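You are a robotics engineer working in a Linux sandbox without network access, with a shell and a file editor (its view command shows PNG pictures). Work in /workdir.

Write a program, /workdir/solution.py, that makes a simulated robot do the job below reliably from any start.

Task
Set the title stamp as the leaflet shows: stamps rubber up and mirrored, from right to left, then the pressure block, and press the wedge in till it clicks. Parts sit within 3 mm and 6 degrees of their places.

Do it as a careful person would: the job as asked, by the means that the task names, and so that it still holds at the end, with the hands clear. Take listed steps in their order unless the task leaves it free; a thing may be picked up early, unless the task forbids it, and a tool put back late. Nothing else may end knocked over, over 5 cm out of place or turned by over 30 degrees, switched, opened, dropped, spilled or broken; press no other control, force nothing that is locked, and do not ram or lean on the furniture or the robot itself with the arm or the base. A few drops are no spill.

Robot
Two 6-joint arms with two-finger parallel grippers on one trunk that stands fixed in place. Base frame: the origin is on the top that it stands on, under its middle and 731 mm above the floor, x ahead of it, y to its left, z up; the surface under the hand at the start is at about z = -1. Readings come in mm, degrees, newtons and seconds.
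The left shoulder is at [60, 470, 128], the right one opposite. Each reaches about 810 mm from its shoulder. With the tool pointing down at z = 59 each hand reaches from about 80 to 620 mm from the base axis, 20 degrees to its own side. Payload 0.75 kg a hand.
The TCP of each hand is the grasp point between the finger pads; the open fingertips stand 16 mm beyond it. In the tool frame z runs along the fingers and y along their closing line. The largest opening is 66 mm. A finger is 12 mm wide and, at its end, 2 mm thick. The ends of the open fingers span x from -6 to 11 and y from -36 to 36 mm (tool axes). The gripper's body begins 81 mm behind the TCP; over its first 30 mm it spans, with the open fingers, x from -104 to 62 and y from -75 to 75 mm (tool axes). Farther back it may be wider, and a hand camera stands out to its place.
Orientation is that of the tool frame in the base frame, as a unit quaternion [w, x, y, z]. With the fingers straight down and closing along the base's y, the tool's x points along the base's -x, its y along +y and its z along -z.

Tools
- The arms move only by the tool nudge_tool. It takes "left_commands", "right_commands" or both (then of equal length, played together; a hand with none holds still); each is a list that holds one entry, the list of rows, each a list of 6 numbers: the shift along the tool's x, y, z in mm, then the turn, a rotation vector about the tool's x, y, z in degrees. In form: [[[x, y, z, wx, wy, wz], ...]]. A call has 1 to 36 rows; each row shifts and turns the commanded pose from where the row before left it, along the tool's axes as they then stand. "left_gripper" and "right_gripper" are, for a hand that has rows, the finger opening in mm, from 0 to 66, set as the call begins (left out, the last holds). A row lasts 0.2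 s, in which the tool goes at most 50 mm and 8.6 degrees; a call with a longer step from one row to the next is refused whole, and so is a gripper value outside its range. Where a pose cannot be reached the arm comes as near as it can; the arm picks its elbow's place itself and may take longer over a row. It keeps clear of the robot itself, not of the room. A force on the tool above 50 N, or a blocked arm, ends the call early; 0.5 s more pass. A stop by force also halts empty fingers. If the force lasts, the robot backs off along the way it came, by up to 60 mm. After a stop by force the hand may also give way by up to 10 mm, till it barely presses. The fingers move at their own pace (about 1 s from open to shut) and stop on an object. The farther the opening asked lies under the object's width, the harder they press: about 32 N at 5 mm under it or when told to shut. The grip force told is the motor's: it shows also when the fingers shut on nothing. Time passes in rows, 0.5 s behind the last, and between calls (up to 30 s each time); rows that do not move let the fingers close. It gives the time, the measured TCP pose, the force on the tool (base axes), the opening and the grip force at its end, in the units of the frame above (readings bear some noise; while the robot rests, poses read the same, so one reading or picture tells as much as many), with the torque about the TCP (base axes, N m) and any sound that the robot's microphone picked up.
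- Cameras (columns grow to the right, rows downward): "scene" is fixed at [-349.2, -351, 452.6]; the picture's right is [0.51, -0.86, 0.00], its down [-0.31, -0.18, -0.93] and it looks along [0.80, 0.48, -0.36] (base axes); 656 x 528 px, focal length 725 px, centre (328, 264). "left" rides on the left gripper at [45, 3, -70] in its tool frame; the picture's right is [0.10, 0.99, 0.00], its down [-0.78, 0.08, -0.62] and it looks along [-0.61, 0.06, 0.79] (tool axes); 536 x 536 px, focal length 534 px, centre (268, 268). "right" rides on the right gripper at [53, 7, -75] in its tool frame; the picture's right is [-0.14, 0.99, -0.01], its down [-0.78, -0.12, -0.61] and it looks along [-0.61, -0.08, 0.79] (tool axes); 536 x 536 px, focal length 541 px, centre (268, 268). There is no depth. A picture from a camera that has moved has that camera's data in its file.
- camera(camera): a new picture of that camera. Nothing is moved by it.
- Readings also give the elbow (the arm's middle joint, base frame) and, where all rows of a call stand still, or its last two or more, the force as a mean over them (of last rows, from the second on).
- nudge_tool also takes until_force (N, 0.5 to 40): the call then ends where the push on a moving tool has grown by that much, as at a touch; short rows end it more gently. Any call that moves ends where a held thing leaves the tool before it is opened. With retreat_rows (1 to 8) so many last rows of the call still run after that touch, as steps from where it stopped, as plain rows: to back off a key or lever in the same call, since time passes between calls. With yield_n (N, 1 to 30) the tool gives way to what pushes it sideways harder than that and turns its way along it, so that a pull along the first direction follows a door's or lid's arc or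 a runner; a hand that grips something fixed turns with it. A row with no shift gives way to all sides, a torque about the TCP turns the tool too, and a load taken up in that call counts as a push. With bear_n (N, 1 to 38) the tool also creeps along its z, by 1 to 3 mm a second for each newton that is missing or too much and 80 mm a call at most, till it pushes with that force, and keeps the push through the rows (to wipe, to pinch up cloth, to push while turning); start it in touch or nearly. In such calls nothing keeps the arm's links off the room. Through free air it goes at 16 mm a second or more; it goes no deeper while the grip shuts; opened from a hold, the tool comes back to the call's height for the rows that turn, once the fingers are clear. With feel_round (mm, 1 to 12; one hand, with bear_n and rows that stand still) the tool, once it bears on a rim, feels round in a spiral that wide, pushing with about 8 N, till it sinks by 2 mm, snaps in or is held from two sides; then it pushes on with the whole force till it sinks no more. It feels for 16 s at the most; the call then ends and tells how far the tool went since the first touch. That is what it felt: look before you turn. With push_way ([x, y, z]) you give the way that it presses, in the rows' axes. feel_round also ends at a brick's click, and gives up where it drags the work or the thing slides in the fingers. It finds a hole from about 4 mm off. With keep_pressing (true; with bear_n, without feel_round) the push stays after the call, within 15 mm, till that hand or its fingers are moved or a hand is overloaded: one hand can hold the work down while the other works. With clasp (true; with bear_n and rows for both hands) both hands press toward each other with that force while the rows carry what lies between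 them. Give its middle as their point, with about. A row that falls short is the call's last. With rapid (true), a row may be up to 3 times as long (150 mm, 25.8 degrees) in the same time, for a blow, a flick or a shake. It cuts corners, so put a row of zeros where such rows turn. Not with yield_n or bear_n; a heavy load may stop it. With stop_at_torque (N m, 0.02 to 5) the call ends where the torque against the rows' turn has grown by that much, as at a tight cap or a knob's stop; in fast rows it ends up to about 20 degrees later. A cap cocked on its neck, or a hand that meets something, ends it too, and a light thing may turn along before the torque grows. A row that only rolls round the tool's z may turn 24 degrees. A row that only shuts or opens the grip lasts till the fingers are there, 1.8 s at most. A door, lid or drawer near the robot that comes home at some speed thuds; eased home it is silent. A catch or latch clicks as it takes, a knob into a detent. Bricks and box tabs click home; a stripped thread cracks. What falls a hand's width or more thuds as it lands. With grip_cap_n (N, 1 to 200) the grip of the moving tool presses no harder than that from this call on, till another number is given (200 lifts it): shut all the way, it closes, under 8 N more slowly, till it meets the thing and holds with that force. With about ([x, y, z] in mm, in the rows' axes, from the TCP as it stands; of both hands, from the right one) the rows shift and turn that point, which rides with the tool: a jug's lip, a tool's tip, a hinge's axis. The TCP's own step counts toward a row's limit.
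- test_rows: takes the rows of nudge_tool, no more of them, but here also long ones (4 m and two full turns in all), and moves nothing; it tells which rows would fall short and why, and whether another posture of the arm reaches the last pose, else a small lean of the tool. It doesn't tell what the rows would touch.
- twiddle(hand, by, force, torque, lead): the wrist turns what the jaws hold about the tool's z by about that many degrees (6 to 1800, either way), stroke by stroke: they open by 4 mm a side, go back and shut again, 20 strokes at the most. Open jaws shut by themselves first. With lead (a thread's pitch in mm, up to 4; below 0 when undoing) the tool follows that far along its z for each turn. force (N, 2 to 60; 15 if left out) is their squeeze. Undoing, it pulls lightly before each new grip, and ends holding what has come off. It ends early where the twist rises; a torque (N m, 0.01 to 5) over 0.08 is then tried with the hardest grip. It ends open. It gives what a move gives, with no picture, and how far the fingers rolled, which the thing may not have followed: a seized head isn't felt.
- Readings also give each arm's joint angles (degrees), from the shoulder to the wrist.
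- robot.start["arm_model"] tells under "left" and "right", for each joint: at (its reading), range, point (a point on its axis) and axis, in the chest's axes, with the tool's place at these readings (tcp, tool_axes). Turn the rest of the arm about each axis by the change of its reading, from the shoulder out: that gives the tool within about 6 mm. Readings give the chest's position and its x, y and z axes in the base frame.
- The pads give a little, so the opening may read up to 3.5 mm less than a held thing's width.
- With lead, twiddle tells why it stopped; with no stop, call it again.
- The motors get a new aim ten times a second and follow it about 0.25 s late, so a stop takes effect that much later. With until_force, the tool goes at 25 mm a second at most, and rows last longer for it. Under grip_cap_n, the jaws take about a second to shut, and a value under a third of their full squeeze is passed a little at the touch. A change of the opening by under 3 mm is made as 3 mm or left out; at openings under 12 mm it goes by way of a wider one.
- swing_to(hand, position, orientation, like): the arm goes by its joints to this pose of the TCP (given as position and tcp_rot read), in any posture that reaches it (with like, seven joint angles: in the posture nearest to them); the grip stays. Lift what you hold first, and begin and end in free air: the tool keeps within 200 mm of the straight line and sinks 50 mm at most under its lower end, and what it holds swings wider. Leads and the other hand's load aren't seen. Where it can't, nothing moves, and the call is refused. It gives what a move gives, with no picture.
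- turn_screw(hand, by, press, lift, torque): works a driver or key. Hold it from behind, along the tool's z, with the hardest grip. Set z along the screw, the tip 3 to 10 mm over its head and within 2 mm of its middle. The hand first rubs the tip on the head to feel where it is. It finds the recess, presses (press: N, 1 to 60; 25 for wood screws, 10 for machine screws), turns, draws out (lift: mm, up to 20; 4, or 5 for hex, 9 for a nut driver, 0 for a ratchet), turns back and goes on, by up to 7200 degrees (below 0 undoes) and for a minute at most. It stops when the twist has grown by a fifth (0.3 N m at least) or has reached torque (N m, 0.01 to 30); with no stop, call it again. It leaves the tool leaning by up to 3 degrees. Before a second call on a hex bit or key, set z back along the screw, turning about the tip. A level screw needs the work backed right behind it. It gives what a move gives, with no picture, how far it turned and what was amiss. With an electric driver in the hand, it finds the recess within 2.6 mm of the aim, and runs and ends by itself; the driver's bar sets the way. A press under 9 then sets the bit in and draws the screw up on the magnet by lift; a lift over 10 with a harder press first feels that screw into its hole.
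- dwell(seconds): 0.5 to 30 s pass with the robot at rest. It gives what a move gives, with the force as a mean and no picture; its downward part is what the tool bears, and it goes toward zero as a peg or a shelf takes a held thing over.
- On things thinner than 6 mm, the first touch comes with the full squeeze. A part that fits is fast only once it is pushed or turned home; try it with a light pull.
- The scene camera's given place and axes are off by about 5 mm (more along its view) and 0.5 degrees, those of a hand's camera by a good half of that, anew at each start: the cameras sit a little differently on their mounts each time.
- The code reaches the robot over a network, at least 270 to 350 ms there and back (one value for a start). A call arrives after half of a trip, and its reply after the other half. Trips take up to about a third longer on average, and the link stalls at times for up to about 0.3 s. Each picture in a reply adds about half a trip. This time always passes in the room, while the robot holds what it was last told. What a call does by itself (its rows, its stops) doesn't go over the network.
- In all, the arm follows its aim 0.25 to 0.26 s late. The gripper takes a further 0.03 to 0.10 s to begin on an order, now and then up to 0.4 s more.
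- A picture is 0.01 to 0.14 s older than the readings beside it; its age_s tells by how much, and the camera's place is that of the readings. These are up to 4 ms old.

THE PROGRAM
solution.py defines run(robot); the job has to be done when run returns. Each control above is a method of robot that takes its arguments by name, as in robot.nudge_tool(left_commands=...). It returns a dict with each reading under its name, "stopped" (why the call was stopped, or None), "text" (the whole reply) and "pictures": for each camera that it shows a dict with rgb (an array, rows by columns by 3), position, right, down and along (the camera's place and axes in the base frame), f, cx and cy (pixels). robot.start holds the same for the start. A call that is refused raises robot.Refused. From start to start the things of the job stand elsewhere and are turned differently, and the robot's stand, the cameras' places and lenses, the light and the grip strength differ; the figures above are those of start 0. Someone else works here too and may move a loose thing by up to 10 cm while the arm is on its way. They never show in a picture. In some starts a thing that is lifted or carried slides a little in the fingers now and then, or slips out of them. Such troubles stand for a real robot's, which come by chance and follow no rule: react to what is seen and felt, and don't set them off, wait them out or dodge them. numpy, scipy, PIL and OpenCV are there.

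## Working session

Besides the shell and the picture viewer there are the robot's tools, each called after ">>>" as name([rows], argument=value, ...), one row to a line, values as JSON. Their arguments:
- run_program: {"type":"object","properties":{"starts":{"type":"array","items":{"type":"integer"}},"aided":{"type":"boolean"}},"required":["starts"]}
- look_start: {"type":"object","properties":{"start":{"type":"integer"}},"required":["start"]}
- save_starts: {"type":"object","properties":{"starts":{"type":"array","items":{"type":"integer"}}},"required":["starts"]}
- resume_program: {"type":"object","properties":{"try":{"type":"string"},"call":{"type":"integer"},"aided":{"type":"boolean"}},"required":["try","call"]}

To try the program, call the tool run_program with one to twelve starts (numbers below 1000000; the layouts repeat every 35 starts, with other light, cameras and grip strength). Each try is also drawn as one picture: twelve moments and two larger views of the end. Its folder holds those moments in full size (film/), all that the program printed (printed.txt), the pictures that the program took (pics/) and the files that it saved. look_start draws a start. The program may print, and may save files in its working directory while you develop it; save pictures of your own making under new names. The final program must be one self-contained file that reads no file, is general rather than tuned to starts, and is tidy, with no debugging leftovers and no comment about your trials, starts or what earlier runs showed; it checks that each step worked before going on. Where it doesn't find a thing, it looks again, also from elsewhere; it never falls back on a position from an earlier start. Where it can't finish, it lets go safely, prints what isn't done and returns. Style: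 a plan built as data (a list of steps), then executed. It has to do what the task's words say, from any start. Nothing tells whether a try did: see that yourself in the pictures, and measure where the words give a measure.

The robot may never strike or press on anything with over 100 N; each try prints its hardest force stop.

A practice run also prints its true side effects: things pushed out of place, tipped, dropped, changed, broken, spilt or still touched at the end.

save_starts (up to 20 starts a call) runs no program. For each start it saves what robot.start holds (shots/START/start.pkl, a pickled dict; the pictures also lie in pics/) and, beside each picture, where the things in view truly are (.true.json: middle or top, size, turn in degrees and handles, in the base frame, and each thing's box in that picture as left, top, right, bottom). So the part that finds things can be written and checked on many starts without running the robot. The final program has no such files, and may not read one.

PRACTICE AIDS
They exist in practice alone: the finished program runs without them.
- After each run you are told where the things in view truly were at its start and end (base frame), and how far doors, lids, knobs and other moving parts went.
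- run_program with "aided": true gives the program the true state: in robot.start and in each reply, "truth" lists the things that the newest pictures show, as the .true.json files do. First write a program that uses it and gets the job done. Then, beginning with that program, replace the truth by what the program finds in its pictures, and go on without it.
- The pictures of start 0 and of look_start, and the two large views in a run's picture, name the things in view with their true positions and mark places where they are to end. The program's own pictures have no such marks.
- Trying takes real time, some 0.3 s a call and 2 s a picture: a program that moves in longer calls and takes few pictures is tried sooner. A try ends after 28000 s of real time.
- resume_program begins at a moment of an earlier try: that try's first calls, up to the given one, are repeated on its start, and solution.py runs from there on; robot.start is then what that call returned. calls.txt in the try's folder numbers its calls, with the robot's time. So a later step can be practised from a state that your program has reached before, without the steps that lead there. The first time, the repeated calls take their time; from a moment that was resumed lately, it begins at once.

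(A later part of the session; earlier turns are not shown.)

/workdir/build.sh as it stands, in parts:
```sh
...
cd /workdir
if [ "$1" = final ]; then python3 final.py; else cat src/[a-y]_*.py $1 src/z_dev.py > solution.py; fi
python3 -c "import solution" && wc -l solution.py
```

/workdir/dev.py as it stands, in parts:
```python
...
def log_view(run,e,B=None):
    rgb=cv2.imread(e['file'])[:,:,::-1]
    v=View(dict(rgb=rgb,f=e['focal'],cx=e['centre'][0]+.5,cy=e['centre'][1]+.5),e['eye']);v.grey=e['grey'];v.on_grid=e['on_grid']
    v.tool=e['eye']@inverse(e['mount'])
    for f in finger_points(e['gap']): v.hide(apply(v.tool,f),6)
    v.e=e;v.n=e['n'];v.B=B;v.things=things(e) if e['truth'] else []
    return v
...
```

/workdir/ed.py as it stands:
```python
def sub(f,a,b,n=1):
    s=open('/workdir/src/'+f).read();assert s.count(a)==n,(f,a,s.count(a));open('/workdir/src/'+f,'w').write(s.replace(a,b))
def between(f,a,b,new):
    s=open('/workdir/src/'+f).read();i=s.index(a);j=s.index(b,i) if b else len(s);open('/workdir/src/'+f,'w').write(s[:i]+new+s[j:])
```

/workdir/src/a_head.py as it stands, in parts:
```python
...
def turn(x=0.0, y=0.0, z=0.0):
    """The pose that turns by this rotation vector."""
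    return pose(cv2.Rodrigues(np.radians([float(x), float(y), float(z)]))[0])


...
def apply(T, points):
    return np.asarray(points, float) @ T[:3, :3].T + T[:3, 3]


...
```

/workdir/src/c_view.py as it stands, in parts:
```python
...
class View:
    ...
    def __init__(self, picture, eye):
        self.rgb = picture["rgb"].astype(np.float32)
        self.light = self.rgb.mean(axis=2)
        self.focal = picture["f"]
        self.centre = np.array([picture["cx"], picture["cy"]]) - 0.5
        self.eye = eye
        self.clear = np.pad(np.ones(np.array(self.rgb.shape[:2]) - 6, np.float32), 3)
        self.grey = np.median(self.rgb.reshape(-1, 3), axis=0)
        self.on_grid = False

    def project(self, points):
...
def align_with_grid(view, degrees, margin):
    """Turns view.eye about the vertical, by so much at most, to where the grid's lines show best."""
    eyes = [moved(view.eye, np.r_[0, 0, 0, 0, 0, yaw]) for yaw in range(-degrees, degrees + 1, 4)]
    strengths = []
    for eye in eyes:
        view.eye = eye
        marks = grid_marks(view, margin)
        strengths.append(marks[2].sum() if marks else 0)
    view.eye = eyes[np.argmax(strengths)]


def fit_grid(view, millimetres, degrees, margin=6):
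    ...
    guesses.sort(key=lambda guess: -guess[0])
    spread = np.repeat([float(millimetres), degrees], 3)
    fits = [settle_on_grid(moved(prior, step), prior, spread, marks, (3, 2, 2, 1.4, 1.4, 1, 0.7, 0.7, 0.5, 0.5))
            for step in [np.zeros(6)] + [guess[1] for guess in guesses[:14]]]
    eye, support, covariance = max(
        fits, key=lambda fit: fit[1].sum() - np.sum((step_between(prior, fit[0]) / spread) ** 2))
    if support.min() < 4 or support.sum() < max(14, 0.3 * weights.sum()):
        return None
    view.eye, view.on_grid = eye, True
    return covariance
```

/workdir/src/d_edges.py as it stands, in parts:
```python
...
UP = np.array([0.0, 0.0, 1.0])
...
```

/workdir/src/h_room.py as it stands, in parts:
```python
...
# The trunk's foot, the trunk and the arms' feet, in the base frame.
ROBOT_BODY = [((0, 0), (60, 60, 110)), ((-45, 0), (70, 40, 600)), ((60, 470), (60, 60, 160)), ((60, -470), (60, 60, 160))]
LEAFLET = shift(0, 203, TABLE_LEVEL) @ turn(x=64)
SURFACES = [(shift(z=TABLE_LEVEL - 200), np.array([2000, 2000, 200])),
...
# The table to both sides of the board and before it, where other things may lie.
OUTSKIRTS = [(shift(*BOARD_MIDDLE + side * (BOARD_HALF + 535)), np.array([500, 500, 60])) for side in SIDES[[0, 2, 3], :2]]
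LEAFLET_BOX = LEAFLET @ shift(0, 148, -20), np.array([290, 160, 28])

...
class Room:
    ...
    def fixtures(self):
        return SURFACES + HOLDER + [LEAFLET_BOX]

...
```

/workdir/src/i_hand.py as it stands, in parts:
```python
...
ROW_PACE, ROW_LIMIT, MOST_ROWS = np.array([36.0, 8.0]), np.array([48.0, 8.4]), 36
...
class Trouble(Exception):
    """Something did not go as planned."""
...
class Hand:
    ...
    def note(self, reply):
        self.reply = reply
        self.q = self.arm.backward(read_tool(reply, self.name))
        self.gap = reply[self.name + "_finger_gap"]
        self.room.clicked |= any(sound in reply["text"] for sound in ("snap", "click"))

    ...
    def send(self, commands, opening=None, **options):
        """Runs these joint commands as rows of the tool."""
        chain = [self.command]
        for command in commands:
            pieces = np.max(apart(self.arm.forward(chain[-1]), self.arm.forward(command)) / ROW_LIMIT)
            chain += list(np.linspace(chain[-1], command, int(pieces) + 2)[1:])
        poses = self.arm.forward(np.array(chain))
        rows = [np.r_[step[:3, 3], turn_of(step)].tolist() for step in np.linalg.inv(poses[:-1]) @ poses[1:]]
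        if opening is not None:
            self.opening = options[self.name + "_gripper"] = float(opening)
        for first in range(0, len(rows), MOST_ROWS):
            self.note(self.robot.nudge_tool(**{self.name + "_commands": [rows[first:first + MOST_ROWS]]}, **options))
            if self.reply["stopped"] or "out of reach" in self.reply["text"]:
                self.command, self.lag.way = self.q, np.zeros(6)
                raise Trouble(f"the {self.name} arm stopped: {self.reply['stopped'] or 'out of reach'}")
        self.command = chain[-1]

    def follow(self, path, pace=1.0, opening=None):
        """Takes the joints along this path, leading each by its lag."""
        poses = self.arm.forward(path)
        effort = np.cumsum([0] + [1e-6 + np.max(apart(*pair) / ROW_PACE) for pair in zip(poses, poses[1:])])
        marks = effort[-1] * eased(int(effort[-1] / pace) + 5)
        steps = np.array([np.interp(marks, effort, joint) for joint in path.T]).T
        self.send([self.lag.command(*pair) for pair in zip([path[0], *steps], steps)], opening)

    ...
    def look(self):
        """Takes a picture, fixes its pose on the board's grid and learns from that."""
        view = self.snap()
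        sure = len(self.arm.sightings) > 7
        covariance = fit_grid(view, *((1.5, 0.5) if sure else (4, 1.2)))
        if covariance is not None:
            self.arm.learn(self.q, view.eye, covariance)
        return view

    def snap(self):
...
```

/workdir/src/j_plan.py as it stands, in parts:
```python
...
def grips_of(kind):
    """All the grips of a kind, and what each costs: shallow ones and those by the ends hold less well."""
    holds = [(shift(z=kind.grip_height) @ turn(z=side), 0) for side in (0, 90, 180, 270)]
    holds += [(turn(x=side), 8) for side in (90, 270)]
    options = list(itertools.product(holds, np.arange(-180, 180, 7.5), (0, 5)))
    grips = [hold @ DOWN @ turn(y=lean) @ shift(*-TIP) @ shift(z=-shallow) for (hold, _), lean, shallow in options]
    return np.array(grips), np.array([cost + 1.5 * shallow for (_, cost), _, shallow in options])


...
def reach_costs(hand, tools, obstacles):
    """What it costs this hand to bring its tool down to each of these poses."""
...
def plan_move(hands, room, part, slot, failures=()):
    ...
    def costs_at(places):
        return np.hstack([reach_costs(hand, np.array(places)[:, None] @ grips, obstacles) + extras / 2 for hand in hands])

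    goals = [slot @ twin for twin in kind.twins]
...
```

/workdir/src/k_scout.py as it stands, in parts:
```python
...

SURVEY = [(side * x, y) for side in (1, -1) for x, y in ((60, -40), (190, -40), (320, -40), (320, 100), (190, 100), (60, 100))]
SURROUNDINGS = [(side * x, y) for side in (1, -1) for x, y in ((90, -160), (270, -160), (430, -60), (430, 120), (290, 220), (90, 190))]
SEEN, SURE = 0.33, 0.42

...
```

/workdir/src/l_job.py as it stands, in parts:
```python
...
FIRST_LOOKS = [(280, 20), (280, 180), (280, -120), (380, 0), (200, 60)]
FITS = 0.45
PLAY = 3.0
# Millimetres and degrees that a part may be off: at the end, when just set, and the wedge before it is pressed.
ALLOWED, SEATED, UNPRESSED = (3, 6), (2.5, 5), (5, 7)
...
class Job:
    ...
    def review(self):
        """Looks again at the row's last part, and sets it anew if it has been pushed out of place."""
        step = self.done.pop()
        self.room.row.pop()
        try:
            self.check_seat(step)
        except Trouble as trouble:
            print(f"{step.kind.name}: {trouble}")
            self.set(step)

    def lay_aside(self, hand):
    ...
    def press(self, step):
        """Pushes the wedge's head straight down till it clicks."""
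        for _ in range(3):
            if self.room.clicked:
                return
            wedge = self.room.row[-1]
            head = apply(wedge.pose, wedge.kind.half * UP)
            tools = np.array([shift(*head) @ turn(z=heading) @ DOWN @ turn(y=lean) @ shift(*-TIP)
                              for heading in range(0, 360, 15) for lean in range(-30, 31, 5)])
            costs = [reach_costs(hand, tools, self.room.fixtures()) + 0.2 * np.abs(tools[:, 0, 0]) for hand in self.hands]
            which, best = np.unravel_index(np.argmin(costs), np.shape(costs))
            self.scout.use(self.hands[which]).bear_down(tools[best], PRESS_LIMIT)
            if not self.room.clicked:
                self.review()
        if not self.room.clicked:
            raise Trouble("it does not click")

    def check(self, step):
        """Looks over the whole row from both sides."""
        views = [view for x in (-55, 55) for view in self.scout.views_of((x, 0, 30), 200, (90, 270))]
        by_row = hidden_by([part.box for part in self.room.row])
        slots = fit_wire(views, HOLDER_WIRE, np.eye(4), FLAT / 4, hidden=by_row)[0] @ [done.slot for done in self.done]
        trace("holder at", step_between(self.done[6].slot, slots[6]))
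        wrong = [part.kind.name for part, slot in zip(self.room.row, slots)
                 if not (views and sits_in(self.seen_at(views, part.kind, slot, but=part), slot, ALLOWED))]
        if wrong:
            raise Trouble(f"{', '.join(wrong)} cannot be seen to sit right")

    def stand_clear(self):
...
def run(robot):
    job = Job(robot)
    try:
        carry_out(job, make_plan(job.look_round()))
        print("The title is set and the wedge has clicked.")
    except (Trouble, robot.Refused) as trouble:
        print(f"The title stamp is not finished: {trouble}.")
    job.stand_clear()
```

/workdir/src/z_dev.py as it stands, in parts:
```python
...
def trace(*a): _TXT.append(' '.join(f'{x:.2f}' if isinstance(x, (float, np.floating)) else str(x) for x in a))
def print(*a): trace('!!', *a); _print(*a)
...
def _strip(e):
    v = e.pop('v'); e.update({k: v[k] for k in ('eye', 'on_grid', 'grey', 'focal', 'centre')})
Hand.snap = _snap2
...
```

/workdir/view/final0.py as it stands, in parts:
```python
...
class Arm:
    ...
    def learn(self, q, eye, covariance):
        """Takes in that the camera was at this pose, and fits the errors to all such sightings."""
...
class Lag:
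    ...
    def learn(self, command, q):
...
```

```bash
cd /workdir && cat > e1.py <<'E'
from ed import *
sub('c_view.py','''        self.on_grid = False
''','')
sub('c_view.py','view.eye, view.on_grid = eye, True','view.eye = eye')
sub('z_dev.py',"('eye', 'on_grid', 'grey',","('eye', 'grey',")
sub('i_hand.py','''        if covariance is not None:
            self.arm.learn(self.q, view.eye, covariance)
        return view
''','''        trace("no grid", view.n) if covariance is None else 0
        if covariance is not None:
            self.arm.learn(self.q, view.eye, covariance)
        return view
''')
between('i_hand.py','''        for first in range(0, len(rows), MOST_ROWS):''','''    def follow''','''        for first in range(0, len(rows), MOST_ROWS):
            some = rows[first:first + MOST_ROWS]
            try:
                self.note(self.robot.nudge_tool(**{self.name + "_commands": [some]}, **options))
            except self.robot.Refused as refusal:
                raise Trouble(f"a move of the {self.name} arm is refused: {refusal}") from None
            if self.reply["stopped"] or "out of reach" in self.reply["text"]:
                self.command, self.lag.way = self.q, np.zeros(6)
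                raise Trouble(f"the {self.name} arm stopped: {self.reply['stopped'] or 'out of reach'}")
            self.command = chain[first + len(some)]

''')
sub('h_room.py','''(70, 40, 600)), ((60, 470)''','''(70, 40, 600)),
              ((60, 470)''')
sub('h_room.py','''np.array([500, 500, 60])) for side''','''np.array([500, 500, 60]))
             for side''')
sub('j_plan.py','''        return np.hstack([reach_costs(hand, np.array(places)[:, None] @ grips, obstacles) + extras / 2 for hand in hands])
''','''        tools = np.array(places)[:, None] @ grips
        return np.hstack([reach_costs(hand, tools, obstacles) + extras for hand in hands])
''')
sub('j_plan.py','(turn(x=side), 8)','(turn(x=side), 4)')
sub('j_plan.py','cost + 1.5 * shallow','cost + 0.75 * shallow')
between('k_scout.py','SURVEY = ','SEEN, SURE','''# Where the cameras are aimed to cover the board, and the table round it.
SURVEY = [(side * x, y) for side in (1, -1)
          for x, y in ((60, -40), (190, -40), (320, -40), (320, 100), (190, 100), (60, 100))]
SURROUNDINGS = [(side * x, y) for side in (1, -1)
                for x, y in ((90, -160), (270, -160), (430, -60), (430, 120), (290, 220), (90, 190))]
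# The outline score from which a part is worth a closer look, and from which it counts as found.
''')
sub('l_job.py','''            costs = [reach_costs(hand, tools, self.room.fixtures()) + 0.2 * np.abs(tools[:, 0, 0]) for hand in self.hands]
            which, best = np.unravel_index(np.argmin(costs), np.shape(costs))
''','''            costs = np.array([reach_costs(hand, tools, self.room.fixtures()) for hand in self.hands])
            which, best = np.unravel_index(np.argmin(costs + 0.2 * np.abs(tools[:, 0, 0])), costs.shape)
''')
sub('l_job.py','''            wedge = self.room.row[-1]
            head = apply(wedge.pose, wedge.kind.half * UP)
''','''            head = apply(self.room.row[-1].pose, step.kind.half * UP)
''')
sub('l_job.py','def check(self, step):','def check(self, _step):')
sub('l_job.py','''    except (Trouble, robot.Refused) as trouble:
        print(f"The title stamp is not finished: {trouble}.")
    job.stand_clear()''','''    except Trouble as trouble:
        print(f"The title stamp is not finished: {trouble}.")
    finally:
        job.stand_clear()''')
sub('l_job.py','''FITS = 0.45
PLAY = 3.0
''','''# The least share of a part's edges that have to lie on edges of the picture.
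FITS = 0.45
# Millimetres left of the row at which a part is lowered into the holder.
PLAY = 3.0
''')
E
python3 e1.py; sed -i "s/v.grey=e\['grey'\];v.on_grid=e\['on_grid'\]/v.grey=e['grey']/" dev.py; ./build.sh final; ./build.sh; cat rep.py | head -30
```

```text
1754 solution.py
1810 solution.py
"""summary of runs: python3 rep.py 013"""
import sys,glob,re,pickle,numpy as np
for r in sorted(glob.glob(f'runs/{sys.argv[1]}_start*'),key=lambda r:int(r.split('start')[1])):
    T=open(r+'/trace.txt').read().split('\n')
    P=[l for l in T if l.startswith('  press')]
    print(r[5:],'|',' ; '.join(l[:110] for l in T if l.startswith(('CALL','inspected')) and 'inspected block' not in l and 'inspected wedge' not in l),'|',P[-1][8:] if P else '')
```

>>> run_program(starts=[48,50,51,52,53,54,55,56,57,58,59,84])

```text
start 48: the program ran to its end; ended at 979 s after 428 calls; force stops 0; side effects: none; picture: runs/029_start48/film.png
truly, at the start (base frame, mm): letter stamp middle [266.0, 223.0, 23.0], turned -10.0 degrees; letter stamp middle [272.0, -293.0, 23.0], turned 68.0 degrees; letter stamp middle [245.0, 116.0, 23.0], turned 144.0 degrees; letter stamp middle [379.0, -308.0, 23.0], turned -88.0 degrees; heart stamp middle [193.0, -193.0, 23.0], turned -153.0 degrees; letter stamp middle [294.0, 160.0, 23.0], turned 4.0 degrees; letter stamp middle [232.0, -344.0, 23.0], turned 177.0 degrees; star stamp middle [342.0, 104.0, 23.0], turned -58.0 degrees; letter stamp middle [378.0, -178.0, 23.0], turned 68.0 degrees; pressure block middle [409.0, -15.0, 21.0], turned 160.0 degrees; locking wedge middle [384.0, -82.0, 13.0], turned -157.0 degrees; spare peg middle [360.0, -253.0, 23.0], turned -91.0 degrees; stamp holder middle [265.0, -28.0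, 19.0], turned -78.0 degrees; setting board middle [295.0, -21.0, 4.0], turned -78.0 degrees; title stamp leaflet middle [558.0, 35.0, 123.0], turned -78.0 degrees
truly, at the end (base frame, mm): letter stamp middle [253.0, 30.0, 33.0], turned -78.0 degrees; letter stamp middle [283.0, -111.0, 33.0], turned 102.0 degrees; letter stamp middle [279.0, -93.0, 33.0], turned 102.0 degrees; letter stamp middle [275.0, -76.0, 33.0], turned -78.0 degrees; letter stamp middle [272.0, -58.0, 33.0], turned 102.0 degrees; heart stamp middle [268.0, -41.0, 33.0], turned -78.0 degrees; letter stamp middle [265.0, -23.0, 33.0], turned -78.0 degrees; letter stamp middle [261.0, -5.0, 33.0], turned -78.0 degrees; star stamp middle [257.0, 12.0, 33.0], turned -78.0 degrees; letter stamp middle [287.0, -129.0, 33.0], turned -78.0 degrees; letter stamp middle [249.0, 48.0, 33.0], turned -78.0 degrees; pressure block middle [246.0, 63.0, 31.0], turned -78.0 degrees; locking wedge middle [243.0, 76.0, 34.0], turned 103.0 degrees; spare peg middle [178.0, 260.0, 23.0], turned -86.0 degrees; spare peg middle [360.0, -253.0, 23.0], turned -91.0 degrees; pink baby t-shirt middle [411.0, -555.0, 13.0], its own corners (two of the hem, then the upper outer ends) [[463.0, -571.0, -8.0], [411.0, -614.0, -8.0], [370.0, -593.0, -9.0], [474.0, -473.0, -9.0]], the middle of its top edge [384.0, -568.0, 20.0], 28% lying open
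The title is set and the wedge has clicked.
cpu 93 calls 428

start 50: the program ran to its end; ended at 827 s after 378 calls; force stops 0; side effects: none; picture: runs/029_start50/film.png
truly, at the start (base frame, mm): letter stamp middle [323.0, 361.0, 30.0], turned 60.0 degrees; letter stamp middle [236.0, -246.0, 30.0], turned -44.0 degrees; letter stamp middle [235.0, 220.0, 30.0], turned -122.0 degrees; letter stamp middle [380.0, -260.0, 30.0], turned 151.0 degrees; letter stamp middle [330.0, 396.0, 30.0], turned -156.0 degrees; heart stamp middle [206.0, -95.0, 30.0], turned 118.0 degrees; letter stamp middle [326.0, 206.0, 30.0], turned -58.0 degrees; letter stamp middle [289.0, -260.0, 30.0], turned -47.0 degrees; star stamp middle [447.0, 104.0, 30.0], turned -146.0 degrees; letter stamp middle [346.0, -109.0, 30.0], turned 157.0 degrees; letter stamp middle [246.0, 256.0, 30.0], turned -76.0 degrees; pressure block middle [382.0, 57.0, 28.0], turned -69.0 degrees; locking wedge middle [390.0, -51.0, 31.0], turned -41.0 degrees; stamp holder middle [291.0, 11.0, 26.0], turned -86.0 degrees; spare peg middle [247.0, 309.0, 30.0], turned -94.0 degrees; spare peg middle [352.0, -225.0, 30.0], turned -99.0 degrees
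truly, at the end (base frame, mm): letter stamp middle [288.0, 70.0, 40.0], turned -86.0 degrees; letter stamp middle [297.0, -74.0, 40.0], turned -86.0 degrees; letter stamp middle [296.0, -56.0, 40.0], turned 94.0 degrees; letter stamp middle [294.0, -38.0, 40.0], turned -86.0 degrees; letter stamp middle [294.0, -20.0, 40.0], turned -86.0 degrees; heart stamp middle [292.0, -2.0, 40.0], turned -86.0 degrees; letter stamp middle [291.0, 16.0, 40.0], turned -86.0 degrees; letter stamp middle [290.0, 34.0, 40.0], turned -86.0 degrees; star stamp middle [290.0, 52.0, 40.0], turned -86.0 degrees; letter stamp middle [298.0, -92.0, 40.0], turned -86.0 degrees; letter stamp middle [287.0, 88.0, 40.0], turned -86.0 degrees; pressure block middle [286.0, 104.0, 38.0], turned -86.0 degrees; locking wedge middle [285.0, 117.0, 41.0], turned -86.0 degrees; spare peg middle [247.0, 309.0, 30.0], turned -94.0 degrees; pink baby t-shirt middle [358.0, -531.0, 19.0], its own corners (two of the hem, then the upper outer ends) [[407.0, -556.0, -1.0], [349.0, -590.0, -1.0], [312.0, -563.0, -2.0], [432.0, -460.0, -2.0]], the middle of its top edge [329.0, -541.0, 27.0], 28% lying open; spare peg middle [352.0, -225.0, 30.0], turned -99.0 degrees
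The title is set and the wedge has clicked.
cpu 83 calls 378

start 51: the program ran to its end; ended at 1059 s after 478 calls; force stops 0; side effects: none; picture: runs/029_start51/film.png
truly, at the start (base frame, mm): letter stamp middle [379.0, 286.0, 24.0], turned -30.0 degrees; letter stamp middle [289.0, -200.0, 24.0], turned -168.0 degrees; letter stamp middle [319.0, 231.0, 24.0], turned -3.0 degrees; letter stamp middle [357.0, -319.0, 24.0], turned 76.0 degrees; letter stamp middle [383.0, 375.0, 24.0], turned -146.0 degrees; heart stamp middle [236.0, -167.0, 24.0], turned 11.0 degrees; letter stamp middle [388.0, 232.0, 24.0], turned 170.0 degrees; letter stamp middle [215.0, -306.0, 24.0], turned 106.0 degrees; star stamp middle [443.0, 135.0, 24.0], turned -24.0 degrees; letter stamp middle [359.0, -155.0, 24.0], turned -119.0 degrees; letter stamp middle [272.0, 303.0, 24.0], turned -176.0 degrees; pressure block middle [474.0, -12.0, 22.0], turned -157.0 degrees; locking wedge middle [454.0, -58.0, 14.0], turned -166.0 degrees; spare peg middle [365.0, -200.0, 24.0], turned -104.0 degrees; stamp holder middle [324.0, 40.0, 20.0], turned -91.0 degrees; setting board middle [354.0, 40.0, 4.0], turned -91.0 degrees
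truly, at the end (base frame, mm): letter stamp middle [326.0, 99.0, 34.0], turned -91.0 degrees; letter stamp middle [322.0, -45.0, 34.0], turned -91.0 degrees; letter stamp middle [323.0, -27.0, 34.0], turned 89.0 degrees; letter stamp middle [323.0, -9.0, 34.0], turned -91.0 degrees; letter stamp middle [324.0, 9.0, 34.0], turned -91.0 degrees; heart stamp middle [324.0, 27.0, 34.0], turned -91.0 degrees; letter stamp middle [324.0, 45.0, 34.0], turned 89.0 degrees; letter stamp middle [324.0, 63.0, 34.0], turned -91.0 degrees; star stamp middle [325.0, 81.0, 34.0], turned -91.0 degrees; letter stamp middle [322.0, -63.0, 34.0], turned -91.0 degrees; letter stamp middle [326.0, 117.0, 34.0], turned -91.0 degrees; pressure block middle [326.0, 133.0, 32.0], turned 89.0 degrees; locking wedge middle [327.0, 146.0, 35.0], turned 89.0 degrees; spare peg middle [305.0, 341.0, 24.0], turned -99.0 degrees; pink baby t-shirt middle [346.0, -506.0, 13.0], its own corners (two of the hem, then the upper outer ends) [[393.0, -534.0, -7.0], [332.0, -563.0, -7.0], [298.0, -534.0, -8.0], [426.0, -441.0, -8.0]], the middle of its top edge [317.0, -513.0, 21.0], 28% lying open; spare peg middle [365.0, -200.0, 24.0], turned -104.0 degrees
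F: it is no longer where it was
The title is set and the wedge has clicked.
cpu 121 calls 478

start 52: the program ran to its end; ended at 953 s after 424 calls; force stops 0; side effects: none; picture: runs/029_start52/film.png
truly, at the start (base frame, mm): letter stamp middle [241.0, 192.0, 25.0], turned 68.0 degrees; letter stamp middle [294.0, -312.0, 25.0], turned 166.0 degrees; letter stamp middle [121.0, 145.0, 25.0], turned 2.0 degrees; letter stamp middle [375.0, -357.0, 25.0], turned 63.0 degrees; heart stamp middle [216.0, -205.0, 25.0], turned -148.0 degrees; letter stamp middle [275.0, 172.0, 25.0], turned -166.0 degrees; letter stamp middle [310.0, -370.0, 25.0], turned 44.0 degrees; star stamp middle [338.0, 56.0, 25.0], turned -156.0 degrees; letter stamp middle [327.0, -171.0, 25.0], turned 7.0 degrees; letter stamp middle [105.0, 185.0, 25.0], turned 18.0 degrees; pressure block middle [351.0, -54.0, 23.0], turned -37.0 degrees; locking wedge middle [417.0, -105.0, 15.0], turned -61.0 degrees; title stamp leaflet middle [539.0, 25.0, 125.0], turned -78.0 degrees; stamp holder middle [246.0, -39.0, 21.0], turned -78.0 degrees; setting board middle [276.0, -33.0, 6.0], turned -78.0 degrees; spare peg middle [341.0, -264.0, 25.0], turned -91.0 degrees
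truly, at the end (base frame, mm): letter stamp middle [234.0, 19.0, 35.0], turned -78.0 degrees; letter stamp middle [265.0, -122.0, 35.0], turned -78.0 degrees; letter stamp middle [260.0, -104.0, 35.0], turned 102.0 degrees; letter stamp middle [257.0, -87.0, 35.0], turned -78.0 degrees; letter stamp middle [253.0, -69.0, 35.0], turned 102.0 degrees; heart stamp middle [249.0, -52.0, 35.0], turned -78.0 degrees; letter stamp middle [245.0, -34.0, 35.0], turned -78.0 degrees; letter stamp middle [241.0, -16.0, 35.0], turned -78.0 degrees; star stamp middle [238.0, 1.0, 35.0], turned -78.0 degrees; letter stamp middle [269.0, -139.0, 35.0], turned -78.0 degrees; letter stamp middle [230.0, 36.0, 35.0], turned -78.0 degrees; pressure block middle [226.0, 52.0, 33.0], turned -78.0 degrees; locking wedge middle [224.0, 65.0, 37.0], turned -78.0 degrees; spare peg middle [341.0, -264.0, 25.0], turned -91.0 degrees; spare peg middle [158.0, 249.0, 25.0], turned -86.0 degrees; pink baby t-shirt middle [393.0, -566.0, 15.0], its own corners (two of the hem, then the upper outer ends) [[446.0, -582.0, -6.0], [393.0, -625.0, -6.0], [353.0, -604.0, -7.0], [456.0, -484.0, -7.0]], the middle of its top edge [367.0, -579.0, 22.0], 28% lying open
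The title is set and the wedge has clicked.
cpu 86 calls 424

start 53: the program ran to its end; ended at 969 s after 424 calls; force stops 0; side effects: none; picture: runs/029_start53/film.png
truly, at the start (base frame, mm): letter stamp middle [307.0, 238.0, 29.0], turned 43.0 degrees; letter stamp middle [314.0, -325.0, 29.0], turned -114.0 degrees; letter stamp middle [155.0, 99.0, 29.0], turned -159.0 degrees; letter stamp middle [397.0, -341.0, 29.0], turned 137.0 degrees; letter stamp middle [266.0, 319.0, 29.0], turned -176.0 degrees; heart stamp middle [220.0, -228.0, 29.0], turned -152.0 degrees; letter stamp middle [291.0, 125.0, 29.0], turned -13.0 degrees; letter stamp middle [292.0, -401.0, 29.0], turned 99.0 degrees; star stamp middle [416.0, 41.0, 29.0], turned -77.0 degrees; letter stamp middle [357.0, -156.0, 29.0], turned -54.0 degrees; letter stamp middle [179.0, 185.0, 29.0], turned -178.0 degrees; pressure block middle [414.0, -21.0, 27.0], turned 124.0 degrees; locking wedge middle [445.0, -116.0, 19.0], turned 134.0 degrees; spare peg middle [373.0, -283.0, 29.0], turned -92.0 degrees; stamp holder middle [282.0, -57.0, 25.0], turned -79.0 degrees; spare peg middle [197.0, 232.0, 29.0], turned -87.0 degrees
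truly, at the end (base frame, mm): letter stamp middle [270.0, 2.0, 39.0], turned -79.0 degrees; letter stamp middle [299.0, -140.0, 39.0], turned -79.0 degrees; letter stamp middle [295.0, -122.0, 39.0], turned 101.0 degrees; letter stamp middle [291.0, -104.0, 39.0], turned -79.0 degrees; letter stamp middle [288.0, -87.0, 39.0], turned -79.0 degrees; heart stamp middle [284.0, -69.0, 39.0], turned -79.0 degrees; letter stamp middle [281.0, -51.0, 39.0], turned -79.0 degrees; letter stamp middle [277.0, -34.0, 39.0], turned -79.0 degrees; star stamp middle [274.0, -16.0, 39.0], turned -79.0 degrees; letter stamp middle [302.0, -157.0, 39.0], turned -78.0 degrees; letter stamp middle [267.0, 19.0, 39.0], turned -79.0 degrees; pressure block middle [263.0, 35.0, 37.0], turned 101.0 degrees; locking wedge middle [261.0, 48.0, 40.0], turned 102.0 degrees; spare peg middle [374.0, -283.0, 29.0], turned -92.0 degrees; spare peg middle [197.0, 232.0, 29.0], turned -87.0 degrees; pink baby t-shirt middle [421.0, -585.0, 18.0], its own corners (two of the hem, then the upper outer ends) [[473.0, -603.0, -2.0], [420.0, -644.0, -2.0], [380.0, -623.0, -3.0], [485.0, -504.0, -3.0]], the middle of its top edge [394.0, -598.0, 26.0], 28% lying open
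The title is set and the wedge has clicked.
cpu 92 calls 424

start 54: the program ran to its end; ended at 906 s after 414 calls; force stops 0; side effects: none; picture: runs/029_start54/film.png
truly, at the start (base frame, mm): letter stamp middle [372.0, 185.0, 33.0], turned -131.0 degrees; letter stamp middle [267.0, -300.0, 33.0], turned -114.0 degrees; letter stamp middle [216.0, 33.0, 33.0], turned 162.0 degrees; letter stamp middle [389.0, -336.0, 33.0], turned -140.0 degrees; letter stamp middle [324.0, 270.0, 33.0], turned 126.0 degrees; heart stamp middle [218.0, -191.0, 33.0], turned 114.0 degrees; letter stamp middle [361.0, 106.0, 33.0], turned 95.0 degrees; letter stamp middle [256.0, -339.0, 33.0], turned 147.0 degrees; star stamp middle [413.0, -17.0, 33.0], turned -106.0 degrees; letter stamp middle [408.0, -239.0, 33.0], turned 59.0 degrees; letter stamp middle [211.0, 177.0, 33.0], turned 63.0 degrees; pressure block middle [453.0, -29.0, 31.0], turned -48.0 degrees; locking wedge middle [447.0, -98.0, 23.0], turned 0.0 degrees; stamp holder middle [321.0, -49.0, 29.0], turned -85.0 degrees; setting board middle [351.0, -46.0, 14.0], turned -85.0 degrees; spare peg middle [268.0, 247.0, 33.0], turned -93.0 degrees
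truly, at the end (base frame, mm): letter stamp middle [316.0, 10.0, 43.0], turned -84.0 degrees; letter stamp middle [329.0, -134.0, 43.0], turned -85.0 degrees; letter stamp middle [327.0, -116.0, 43.0], turned -85.0 degrees; letter stamp middle [326.0, -98.0, 43.0], turned -84.0 degrees; letter stamp middle [324.0, -80.0, 43.0], turned 96.0 degrees; heart stamp middle [322.0, -62.0, 43.0], turned -84.0 degrees; letter stamp middle [321.0, -44.0, 43.0], turned 96.0 degrees; letter stamp middle [319.0, -26.0, 43.0], turned -84.0 degrees; star stamp middle [317.0, -8.0, 43.0], turned -84.0 degrees; letter stamp middle [331.0, -151.0, 43.0], turned -85.0 degrees; letter stamp middle [314.0, 28.0, 43.0], turned -84.0 degrees; pressure block middle [312.0, 44.0, 41.0], turned -84.0 degrees; locking wedge middle [311.0, 57.0, 44.0], turned -85.0 degrees; spare peg middle [268.0, 247.0, 33.0], turned -93.0 degrees; spare peg middle [389.0, -284.0, 33.0], turned -98.0 degrees; pink baby t-shirt middle [405.0, -589.0, 22.0], its own corners (two of the hem, then the upper outer ends) [[455.0, -612.0, 2.0], [398.0, -648.0, 2.0], [360.0, -623.0, 1.0], [477.0, -515.0, 1.0]], the middle of its top edge [377.0, -599.0, 30.0], 28% lying open
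The title is set and the wedge has clicked.
cpu 92 calls 414

start 55: the program ran to its end; ended at 1029 s after 462 calls; force stops 0; side effects: none; picture: runs/029_start55/film.png
truly, at the start (base frame, mm): letter stamp middle [290.0, 235.0, 26.0], turned 11.0 degrees; letter stamp middle [335.0, -280.0, 26.0], turned -151.0 degrees; letter stamp middle [222.0, 97.0, 26.0], turned 30.0 degrees; letter stamp middle [397.0, -329.0, 26.0], turned -159.0 degrees; letter stamp middle [233.0, 309.0, 26.0], turned -104.0 degrees; heart stamp middle [264.0, -249.0, 26.0], turned -178.0 degrees; letter stamp middle [330.0, 144.0, 26.0], turned -43.0 degrees; letter stamp middle [289.0, -313.0, 26.0], turned -152.0 degrees; star stamp middle [465.0, 76.0, 26.0], turned 176.0 degrees; letter stamp middle [385.0, -132.0, 26.0], turned 86.0 degrees; letter stamp middle [186.0, 208.0, 26.0], turned 151.0 degrees; pressure block middle [456.0, -9.0, 24.0], turned -112.0 degrees; locking wedge middle [476.0, -109.0, 16.0], turned -161.0 degrees; spare peg middle [398.0, -266.0, 26.0], turned -92.0 degrees; stamp holder middle [308.0, -39.0, 22.0], turned -79.0 degrees; setting board middle [338.0, -33.0, 7.0], turned -79.0 degrees
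truly, at the end (base frame, mm): letter stamp middle [297.0, 19.0, 36.0], turned -79.0 degrees; letter stamp middle [324.0, -123.0, 36.0], turned -79.0 degrees; letter stamp middle [321.0, -105.0, 36.0], turned -79.0 degrees; letter stamp middle [318.0, -87.0, 36.0], turned -79.0 degrees; letter stamp middle [315.0, -70.0, 36.0], turned 101.0 degrees; heart stamp middle [311.0, -52.0, 36.0], turned -79.0 degrees; letter stamp middle [307.0, -34.0, 36.0], turned -79.0 degrees; letter stamp middle [304.0, -17.0, 36.0], turned -79.0 degrees; star stamp middle [301.0, 1.0, 36.0], turned -79.0 degrees; letter stamp middle [328.0, -140.0, 36.0], turned -79.0 degrees; letter stamp middle [294.0, 36.0, 36.0], turned -79.0 degrees; pressure block middle [291.0, 52.0, 34.0], turned -79.0 degrees; locking wedge middle [288.0, 65.0, 37.0], turned 101.0 degrees; spare peg middle [226.0, 250.0, 26.0], turned -87.0 degrees; spare peg middle [398.0, -266.0, 26.0], turned -92.0 degrees; pink baby t-shirt middle [444.0, -569.0, 15.0], its own corners (two of the hem, then the upper outer ends) [[496.0, -587.0, -5.0], [442.0, -628.0, -5.0], [403.0, -607.0, -6.0], [508.0, -488.0, -6.0]], the middle of its top edge [417.0, -582.0, 23.0], 28% lying open
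wedge: the left hand is held up on its way down
The title is set and the wedge has clicked.
cpu 91 calls 462

start 56: the program ran to its end; ended at 1039 s after 475 calls; force stops 0; side effects: none; picture: runs/029_start56/film.png
truly, at the start (base frame, mm): letter stamp middle [429.0, 329.0, 29.0], turned -124.0 degrees; letter stamp middle [189.0, -171.0, 29.0], turned -153.0 degrees; letter stamp middle [244.0, 255.0, 29.0], turned -88.0 degrees; letter stamp middle [319.0, -212.0, 29.0], turned -98.0 degrees; letter stamp middle [423.0, 405.0, 29.0], turned 176.0 degrees; heart stamp middle [224.0, -86.0, 29.0], turned -58.0 degrees; letter stamp middle [388.0, 183.0, 29.0], turned 31.0 degrees; letter stamp middle [194.0, -264.0, 29.0], turned -48.0 degrees; star stamp middle [429.0, 106.0, 29.0], turned -168.0 degrees; letter stamp middle [358.0, -112.0, 29.0], turned -139.0 degrees; letter stamp middle [263.0, 339.0, 29.0], turned -104.0 degrees; pressure block middle [413.0, 29.0, 27.0], turned 130.0 degrees; locking wedge middle [450.0, -8.0, 19.0], turned 176.0 degrees; spare peg middle [340.0, -152.0, 29.0], turned -110.0 degrees; stamp holder middle [326.0, 92.0, 25.0], turned -97.0 degrees; setting board middle [356.0, 88.0, 10.0], turned -97.0 degrees
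truly, at the end (base frame, mm): letter stamp middle [335.0, 151.0, 39.0], turned -97.0 degrees; letter stamp middle [328.0, 97.0, 39.0], turned -97.0 degrees; letter stamp middle [318.0, 26.0, 39.0], turned -97.0 degrees; letter stamp middle [320.0, 44.0, 39.0], turned -97.0 degrees; letter stamp middle [323.0, 61.0, 39.0], turned 83.0 degrees; heart stamp middle [325.0, 79.0, 39.0], turned -97.0 degrees; letter stamp middle [316.0, 8.0, 39.0], turned 83.0 degrees; letter stamp middle [330.0, 115.0, 39.0], turned -97.0 degrees; star stamp middle [332.0, 133.0, 39.0], turned -97.0 degrees; letter stamp middle [313.0, -10.0, 39.0], turned -97.0 degrees; letter stamp middle [337.0, 169.0, 39.0], turned -97.0 degrees; pressure block middle [339.0, 184.0, 37.0], turned 83.0 degrees; locking wedge middle [340.0, 197.0, 40.0], turned 83.0 degrees; spare peg middle [340.0, 393.0, 29.0], turned -105.0 degrees; pink baby t-shirt middle [287.0, -453.0, 19.0], its own corners (two of the hem, then the upper outer ends) [[331.0, -486.0, -2.0], [267.0, -509.0, -2.0], [236.0, -476.0, -3.0], [374.0, -397.0, -3.0]], the middle of its top edge [258.0, -457.0, 26.0], 28% lying open; spare peg middle [340.0, -152.0, 29.0], turned -110.0 degrees
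T: the right hand is held up on its way down
The title is set and the wedge has clicked.
cpu 101 calls 475

start 57: the program ran to its end; ended at 1014 s after 435 calls; force stops 0; side effects: none; picture: runs/029_start57/film.png
truly, at the start (base frame, mm): letter stamp middle [249.0, 202.0, 25.0], turned 85.0 degrees; letter stamp middle [259.0, -277.0, 25.0], turned -151.0 degrees; letter stamp middle [357.0, -302.0, 25.0], turned 129.0 degrees; heart stamp middle [176.0, -207.0, 25.0], turned -29.0 degrees; letter stamp middle [227.0, 157.0, 25.0], turned 150.0 degrees; letter stamp middle [199.0, -318.0, 25.0], turned -175.0 degrees; star stamp middle [366.0, 103.0, 25.0], turned 154.0 degrees; letter stamp middle [292.0, -215.0, 25.0], turned 24.0 degrees; letter stamp middle [64.0, 201.0, 25.0], turned 149.0 degrees; pressure block middle [329.0, 10.0, 23.0], turned 170.0 degrees; locking wedge middle [397.0, -74.0, 15.0], turned -179.0 degrees; spare peg middle [334.0, -255.0, 25.0], turned -89.0 degrees; title stamp leaflet middle [523.0, 40.0, 125.0], turned -76.0 degrees; stamp holder middle [232.0, -33.0, 21.0], turned -76.0 degrees; setting board middle [261.0, -26.0, 6.0], turned -76.0 degrees
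truly, at the end (base frame, mm): letter stamp middle [217.0, 24.0, 35.0], turned -76.0 degrees; letter stamp middle [252.0, -116.0, 35.0], turned -76.0 degrees; letter stamp middle [248.0, -98.0, 35.0], turned 104.0 degrees; letter stamp middle [243.0, -81.0, 35.0], turned -76.0 degrees; letter stamp middle [239.0, -64.0, 35.0], turned 104.0 degrees; heart stamp middle [235.0, -46.0, 35.0], turned -76.0 degrees; letter stamp middle [231.0, -29.0, 35.0], turned 104.0 degrees; letter stamp middle [226.0, -11.0, 35.0], turned -76.0 degrees; star stamp middle [222.0, 6.0, 35.0], turned -76.0 degrees; letter stamp middle [256.0, -133.0, 35.0], turned -76.0 degrees; letter stamp middle [213.0, 41.0, 35.0], turned -76.0 degrees; pressure block middle [209.0, 57.0, 33.0], turned -76.0 degrees; locking wedge middle [206.0, 69.0, 37.0], turned -76.0 degrees; spare peg middle [334.0, -255.0, 25.0], turned -89.0 degrees; spare peg middle [135.0, 252.0, 25.0], turned -84.0 degrees; pink baby t-shirt middle [395.0, -555.0, 15.0], its own corners (two of the hem, then the upper outer ends) [[448.0, -570.0, -6.0], [397.0, -614.0, -6.0], [356.0, -595.0, -7.0], [455.0, -471.0, -7.0]], the middle of its top edge [369.0, -569.0, 22.0], 28% lying open
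The title is set and the wedge has clicked.
cpu 99 calls 435

start 58: the program ran to its end; ended at 919 s after 404 calls; force stops 0; side effects: none; picture: runs/029_start58/film.png
truly, at the start (base frame, mm): letter stamp middle [343.0, 239.0, 26.0], turned -10.0 degrees; letter stamp middle [207.0, -266.0, 26.0], turned -36.0 degrees; letter stamp middle [186.0, 131.0, 26.0], turned 152.0 degrees; letter stamp middle [339.0, -283.0, 26.0], turned 82.0 degrees; letter stamp middle [355.0, 278.0, 26.0], turned 176.0 degrees; heart stamp middle [213.0, -112.0, 26.0], turned -45.0 degrees; letter stamp middle [346.0, 118.0, 26.0], turned 13.0 degrees; letter stamp middle [202.0, -345.0, 26.0], turned -119.0 degrees; star stamp middle [419.0, 102.0, 26.0], turned -143.0 degrees; letter stamp middle [329.0, -175.0, 26.0], turned 179.0 degrees; letter stamp middle [271.0, 226.0, 26.0], turned -5.0 degrees; pressure block middle [461.0, 15.0, 25.0], turned -164.0 degrees; locking wedge middle [428.0, -41.0, 17.0], turned -60.0 degrees; stamp holder middle [300.0, -1.0, 23.0], turned -88.0 degrees; setting board middle [330.0, 0.0, 7.0], turned -88.0 degrees; spare peg middle [352.0, -240.0, 26.0], turned -101.0 degrees
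truly, at the end (base frame, mm): letter stamp middle [299.0, 58.0, 36.0], turned -88.0 degrees; letter stamp middle [302.0, -86.0, 36.0], turned 92.0 degrees; letter stamp middle [302.0, -68.0, 36.0], turned -88.0 degrees; letter stamp middle [301.0, -50.0, 36.0], turned -88.0 degrees; letter stamp middle [301.0, -32.0, 36.0], turned 92.0 degrees; heart stamp middle [300.0, -14.0, 36.0], turned -88.0 degrees; letter stamp middle [300.0, 4.0, 36.0], turned 92.0 degrees; letter stamp middle [299.0, 22.0, 36.0], turned -88.0 degrees; star stamp middle [299.0, 40.0, 36.0], turned -88.0 degrees; letter stamp middle [303.0, -104.0, 36.0], turned -88.0 degrees; letter stamp middle [298.0, 76.0, 36.0], turned -88.0 degrees; pressure block middle [298.0, 92.0, 35.0], turned 92.0 degrees; locking wedge middle [297.0, 105.0, 38.0], turned 92.0 degrees; spare peg middle [266.0, 298.0, 26.0], turned -96.0 degrees; spare peg middle [352.0, -240.0, 26.0], turned -101.0 degrees; pink baby t-shirt middle [348.0, -546.0, 16.0], its own corners (two of the hem, then the upper outer ends) [[396.0, -572.0, -5.0], [337.0, -604.0, -5.0], [301.0, -576.0, -5.0], [424.0, -477.0, -5.0]], the middle of its top edge [319.0, -554.0, 24.0], 28% lying open
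The title is set and the wedge has clicked.
cpu 109 calls 404

start 59: the program ran to its end; ended at 904 s after 392 calls; force stops 0; side effects: none; picture: runs/029_start59/film.png
truly, at the start (base frame, mm): letter stamp middle [225.0, -294.0, 30.0], turned -60.0 degrees; letter stamp middle [255.0, 193.0, 30.0], turned 36.0 degrees; letter stamp middle [346.0, -385.0, 30.0], turned 67.0 degrees; heart stamp middle [305.0, -161.0, 30.0], turned -180.0 degrees; letter stamp middle [329.0, 115.0, 30.0], turned -111.0 degrees; letter stamp middle [251.0, -379.0, 30.0], turned 45.0 degrees; star stamp middle [390.0, 65.0, 30.0], turned 129.0 degrees; letter stamp middle [373.0, -169.0, 30.0], turned 106.0 degrees; letter stamp middle [206.0, 233.0, 30.0], turned 97.0 degrees; pressure block middle [388.0, 20.0, 28.0], turned 116.0 degrees; locking wedge middle [398.0, -62.0, 20.0], turned -117.0 degrees; stamp holder middle [291.0, -17.0, 26.0], turned -85.0 degrees; spare peg middle [358.0, -252.0, 30.0], turned -98.0 degrees; setting board middle [321.0, -15.0, 11.0], turned -85.0 degrees; spare peg middle [238.0, 279.0, 30.0], turned -93.0 degrees; title stamp leaflet middle [589.0, 11.0, 130.0], turned -85.0 degrees
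truly, at the end (base frame, mm): letter stamp middle [285.0, 41.0, 40.0], turned -85.0 degrees; letter stamp middle [298.0, -102.0, 40.0], turned -85.0 degrees; letter stamp middle [297.0, -84.0, 40.0], turned -85.0 degrees; letter stamp middle [295.0, -66.0, 40.0], turned -85.0 degrees; letter stamp middle [294.0, -48.0, 40.0], turned -85.0 degrees; heart stamp middle [292.0, -30.0, 40.0], turned -85.0 degrees; letter stamp middle [291.0, -12.0, 40.0], turned -85.0 degrees; letter stamp middle [289.0, 5.0, 40.0], turned -85.0 degrees; star stamp middle [287.0, 23.0, 40.0], turned -85.0 degrees; letter stamp middle [300.0, -120.0, 40.0], turned -85.0 degrees; letter stamp middle [284.0, 59.0, 40.0], turned -85.0 degrees; pressure block middle [282.0, 75.0, 38.0], turned 95.0 degrees; locking wedge middle [281.0, 88.0, 41.0], turned 96.0 degrees; spare peg middle [358.0, -252.0, 30.0], turned -98.0 degrees; pink baby t-shirt middle [373.0, -558.0, 19.0], its own corners (two of the hem, then the upper outer ends) [[423.0, -581.0, -1.0], [366.0, -616.0, -1.0], [328.0, -591.0, -2.0], [445.0, -484.0, -2.0]], the middle of its top edge [345.0, -568.0, 27.0], 28% lying open; stamp holder middle [291.0, -18.0, 26.0], turned -85.0 degrees
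The title is set and the wedge has clicked.
cpu 83 calls 392

start 84: the program ran to its end; ended at 1372 s after 581 calls; force stops 0; side effects: none; picture: runs/029_start84/film.png
truly, at the start (base frame, mm): letter stamp middle [343.0, 274.0, 28.0], turned -161.0 degrees; letter stamp middle [253.0, -239.0, 28.0], turned 58.0 degrees; letter stamp middle [308.0, 209.0, 28.0], turned 64.0 degrees; letter stamp middle [416.0, -378.0, 4.0], turned -8.0 degrees; letter stamp middle [409.0, 318.0, 28.0], turned 175.0 degrees; heart stamp middle [258.0, -169.0, 28.0], turned 13.0 degrees; letter stamp middle [390.0, 109.0, 28.0], turned 56.0 degrees; letter stamp middle [242.0, -331.0, 28.0], turned 169.0 degrees; star stamp middle [463.0, 77.0, 28.0], turned -132.0 degrees; letter stamp middle [366.0, -139.0, 28.0], turned 84.0 degrees; letter stamp middle [256.0, 259.0, 28.0], turned 61.0 degrees; pressure block middle [450.0, -35.0, 26.0], turned -175.0 degrees; locking wedge middle [454.0, -127.0, 18.0], turned -164.0 degrees; spare peg middle [362.0, -211.0, 28.0], turned -100.0 degrees; stamp holder middle [304.0, 26.0, 24.0], turned -87.0 degrees; setting board middle [333.0, 28.0, 9.0], turned -87.0 degrees
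truly, at the end (base frame, mm): letter stamp middle [301.0, 85.0, 38.0], turned -87.0 degrees; letter stamp middle [303.0, 31.0, 38.0], turned -87.0 degrees; letter stamp middle [308.0, -41.0, 38.0], turned -87.0 degrees; letter stamp middle [307.0, -23.0, 38.0], turned -87.0 degrees; letter stamp middle [306.0, -5.0, 38.0], turned 93.0 degrees; heart stamp middle [304.0, 13.0, 38.0], turned -87.0 degrees; letter stamp middle [309.0, -59.0, 38.0], turned 93.0 degrees; letter stamp middle [302.0, 49.0, 38.0], turned -87.0 degrees; star stamp middle [302.0, 67.0, 38.0], turned -87.0 degrees; letter stamp middle [310.0, -77.0, 38.0], turned -87.0 degrees; letter stamp middle [300.0, 103.0, 38.0], turned -87.0 degrees; pressure block middle [299.0, 119.0, 36.0], turned 93.0 degrees; locking wedge middle [298.0, 132.0, 39.0], turned 93.0 degrees; spare peg middle [261.0, 324.0, 28.0], turned -95.0 degrees; pink baby t-shirt middle [367.0, -517.0, 17.0], its own corners (two of the hem, then the upper outer ends) [[416.0, -541.0, -3.0], [358.0, -575.0, -3.0], [321.0, -549.0, -4.0], [442.0, -445.0, -4.0]], the middle of its top edge [339.0, -526.0, 25.0], 28% lying open; spare peg middle [362.0, -211.0, 28.0], turned -100.0 degrees
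wedge: it is no longer where it was
The title is set and the wedge has clicked.
cpu 163 calls 581
```

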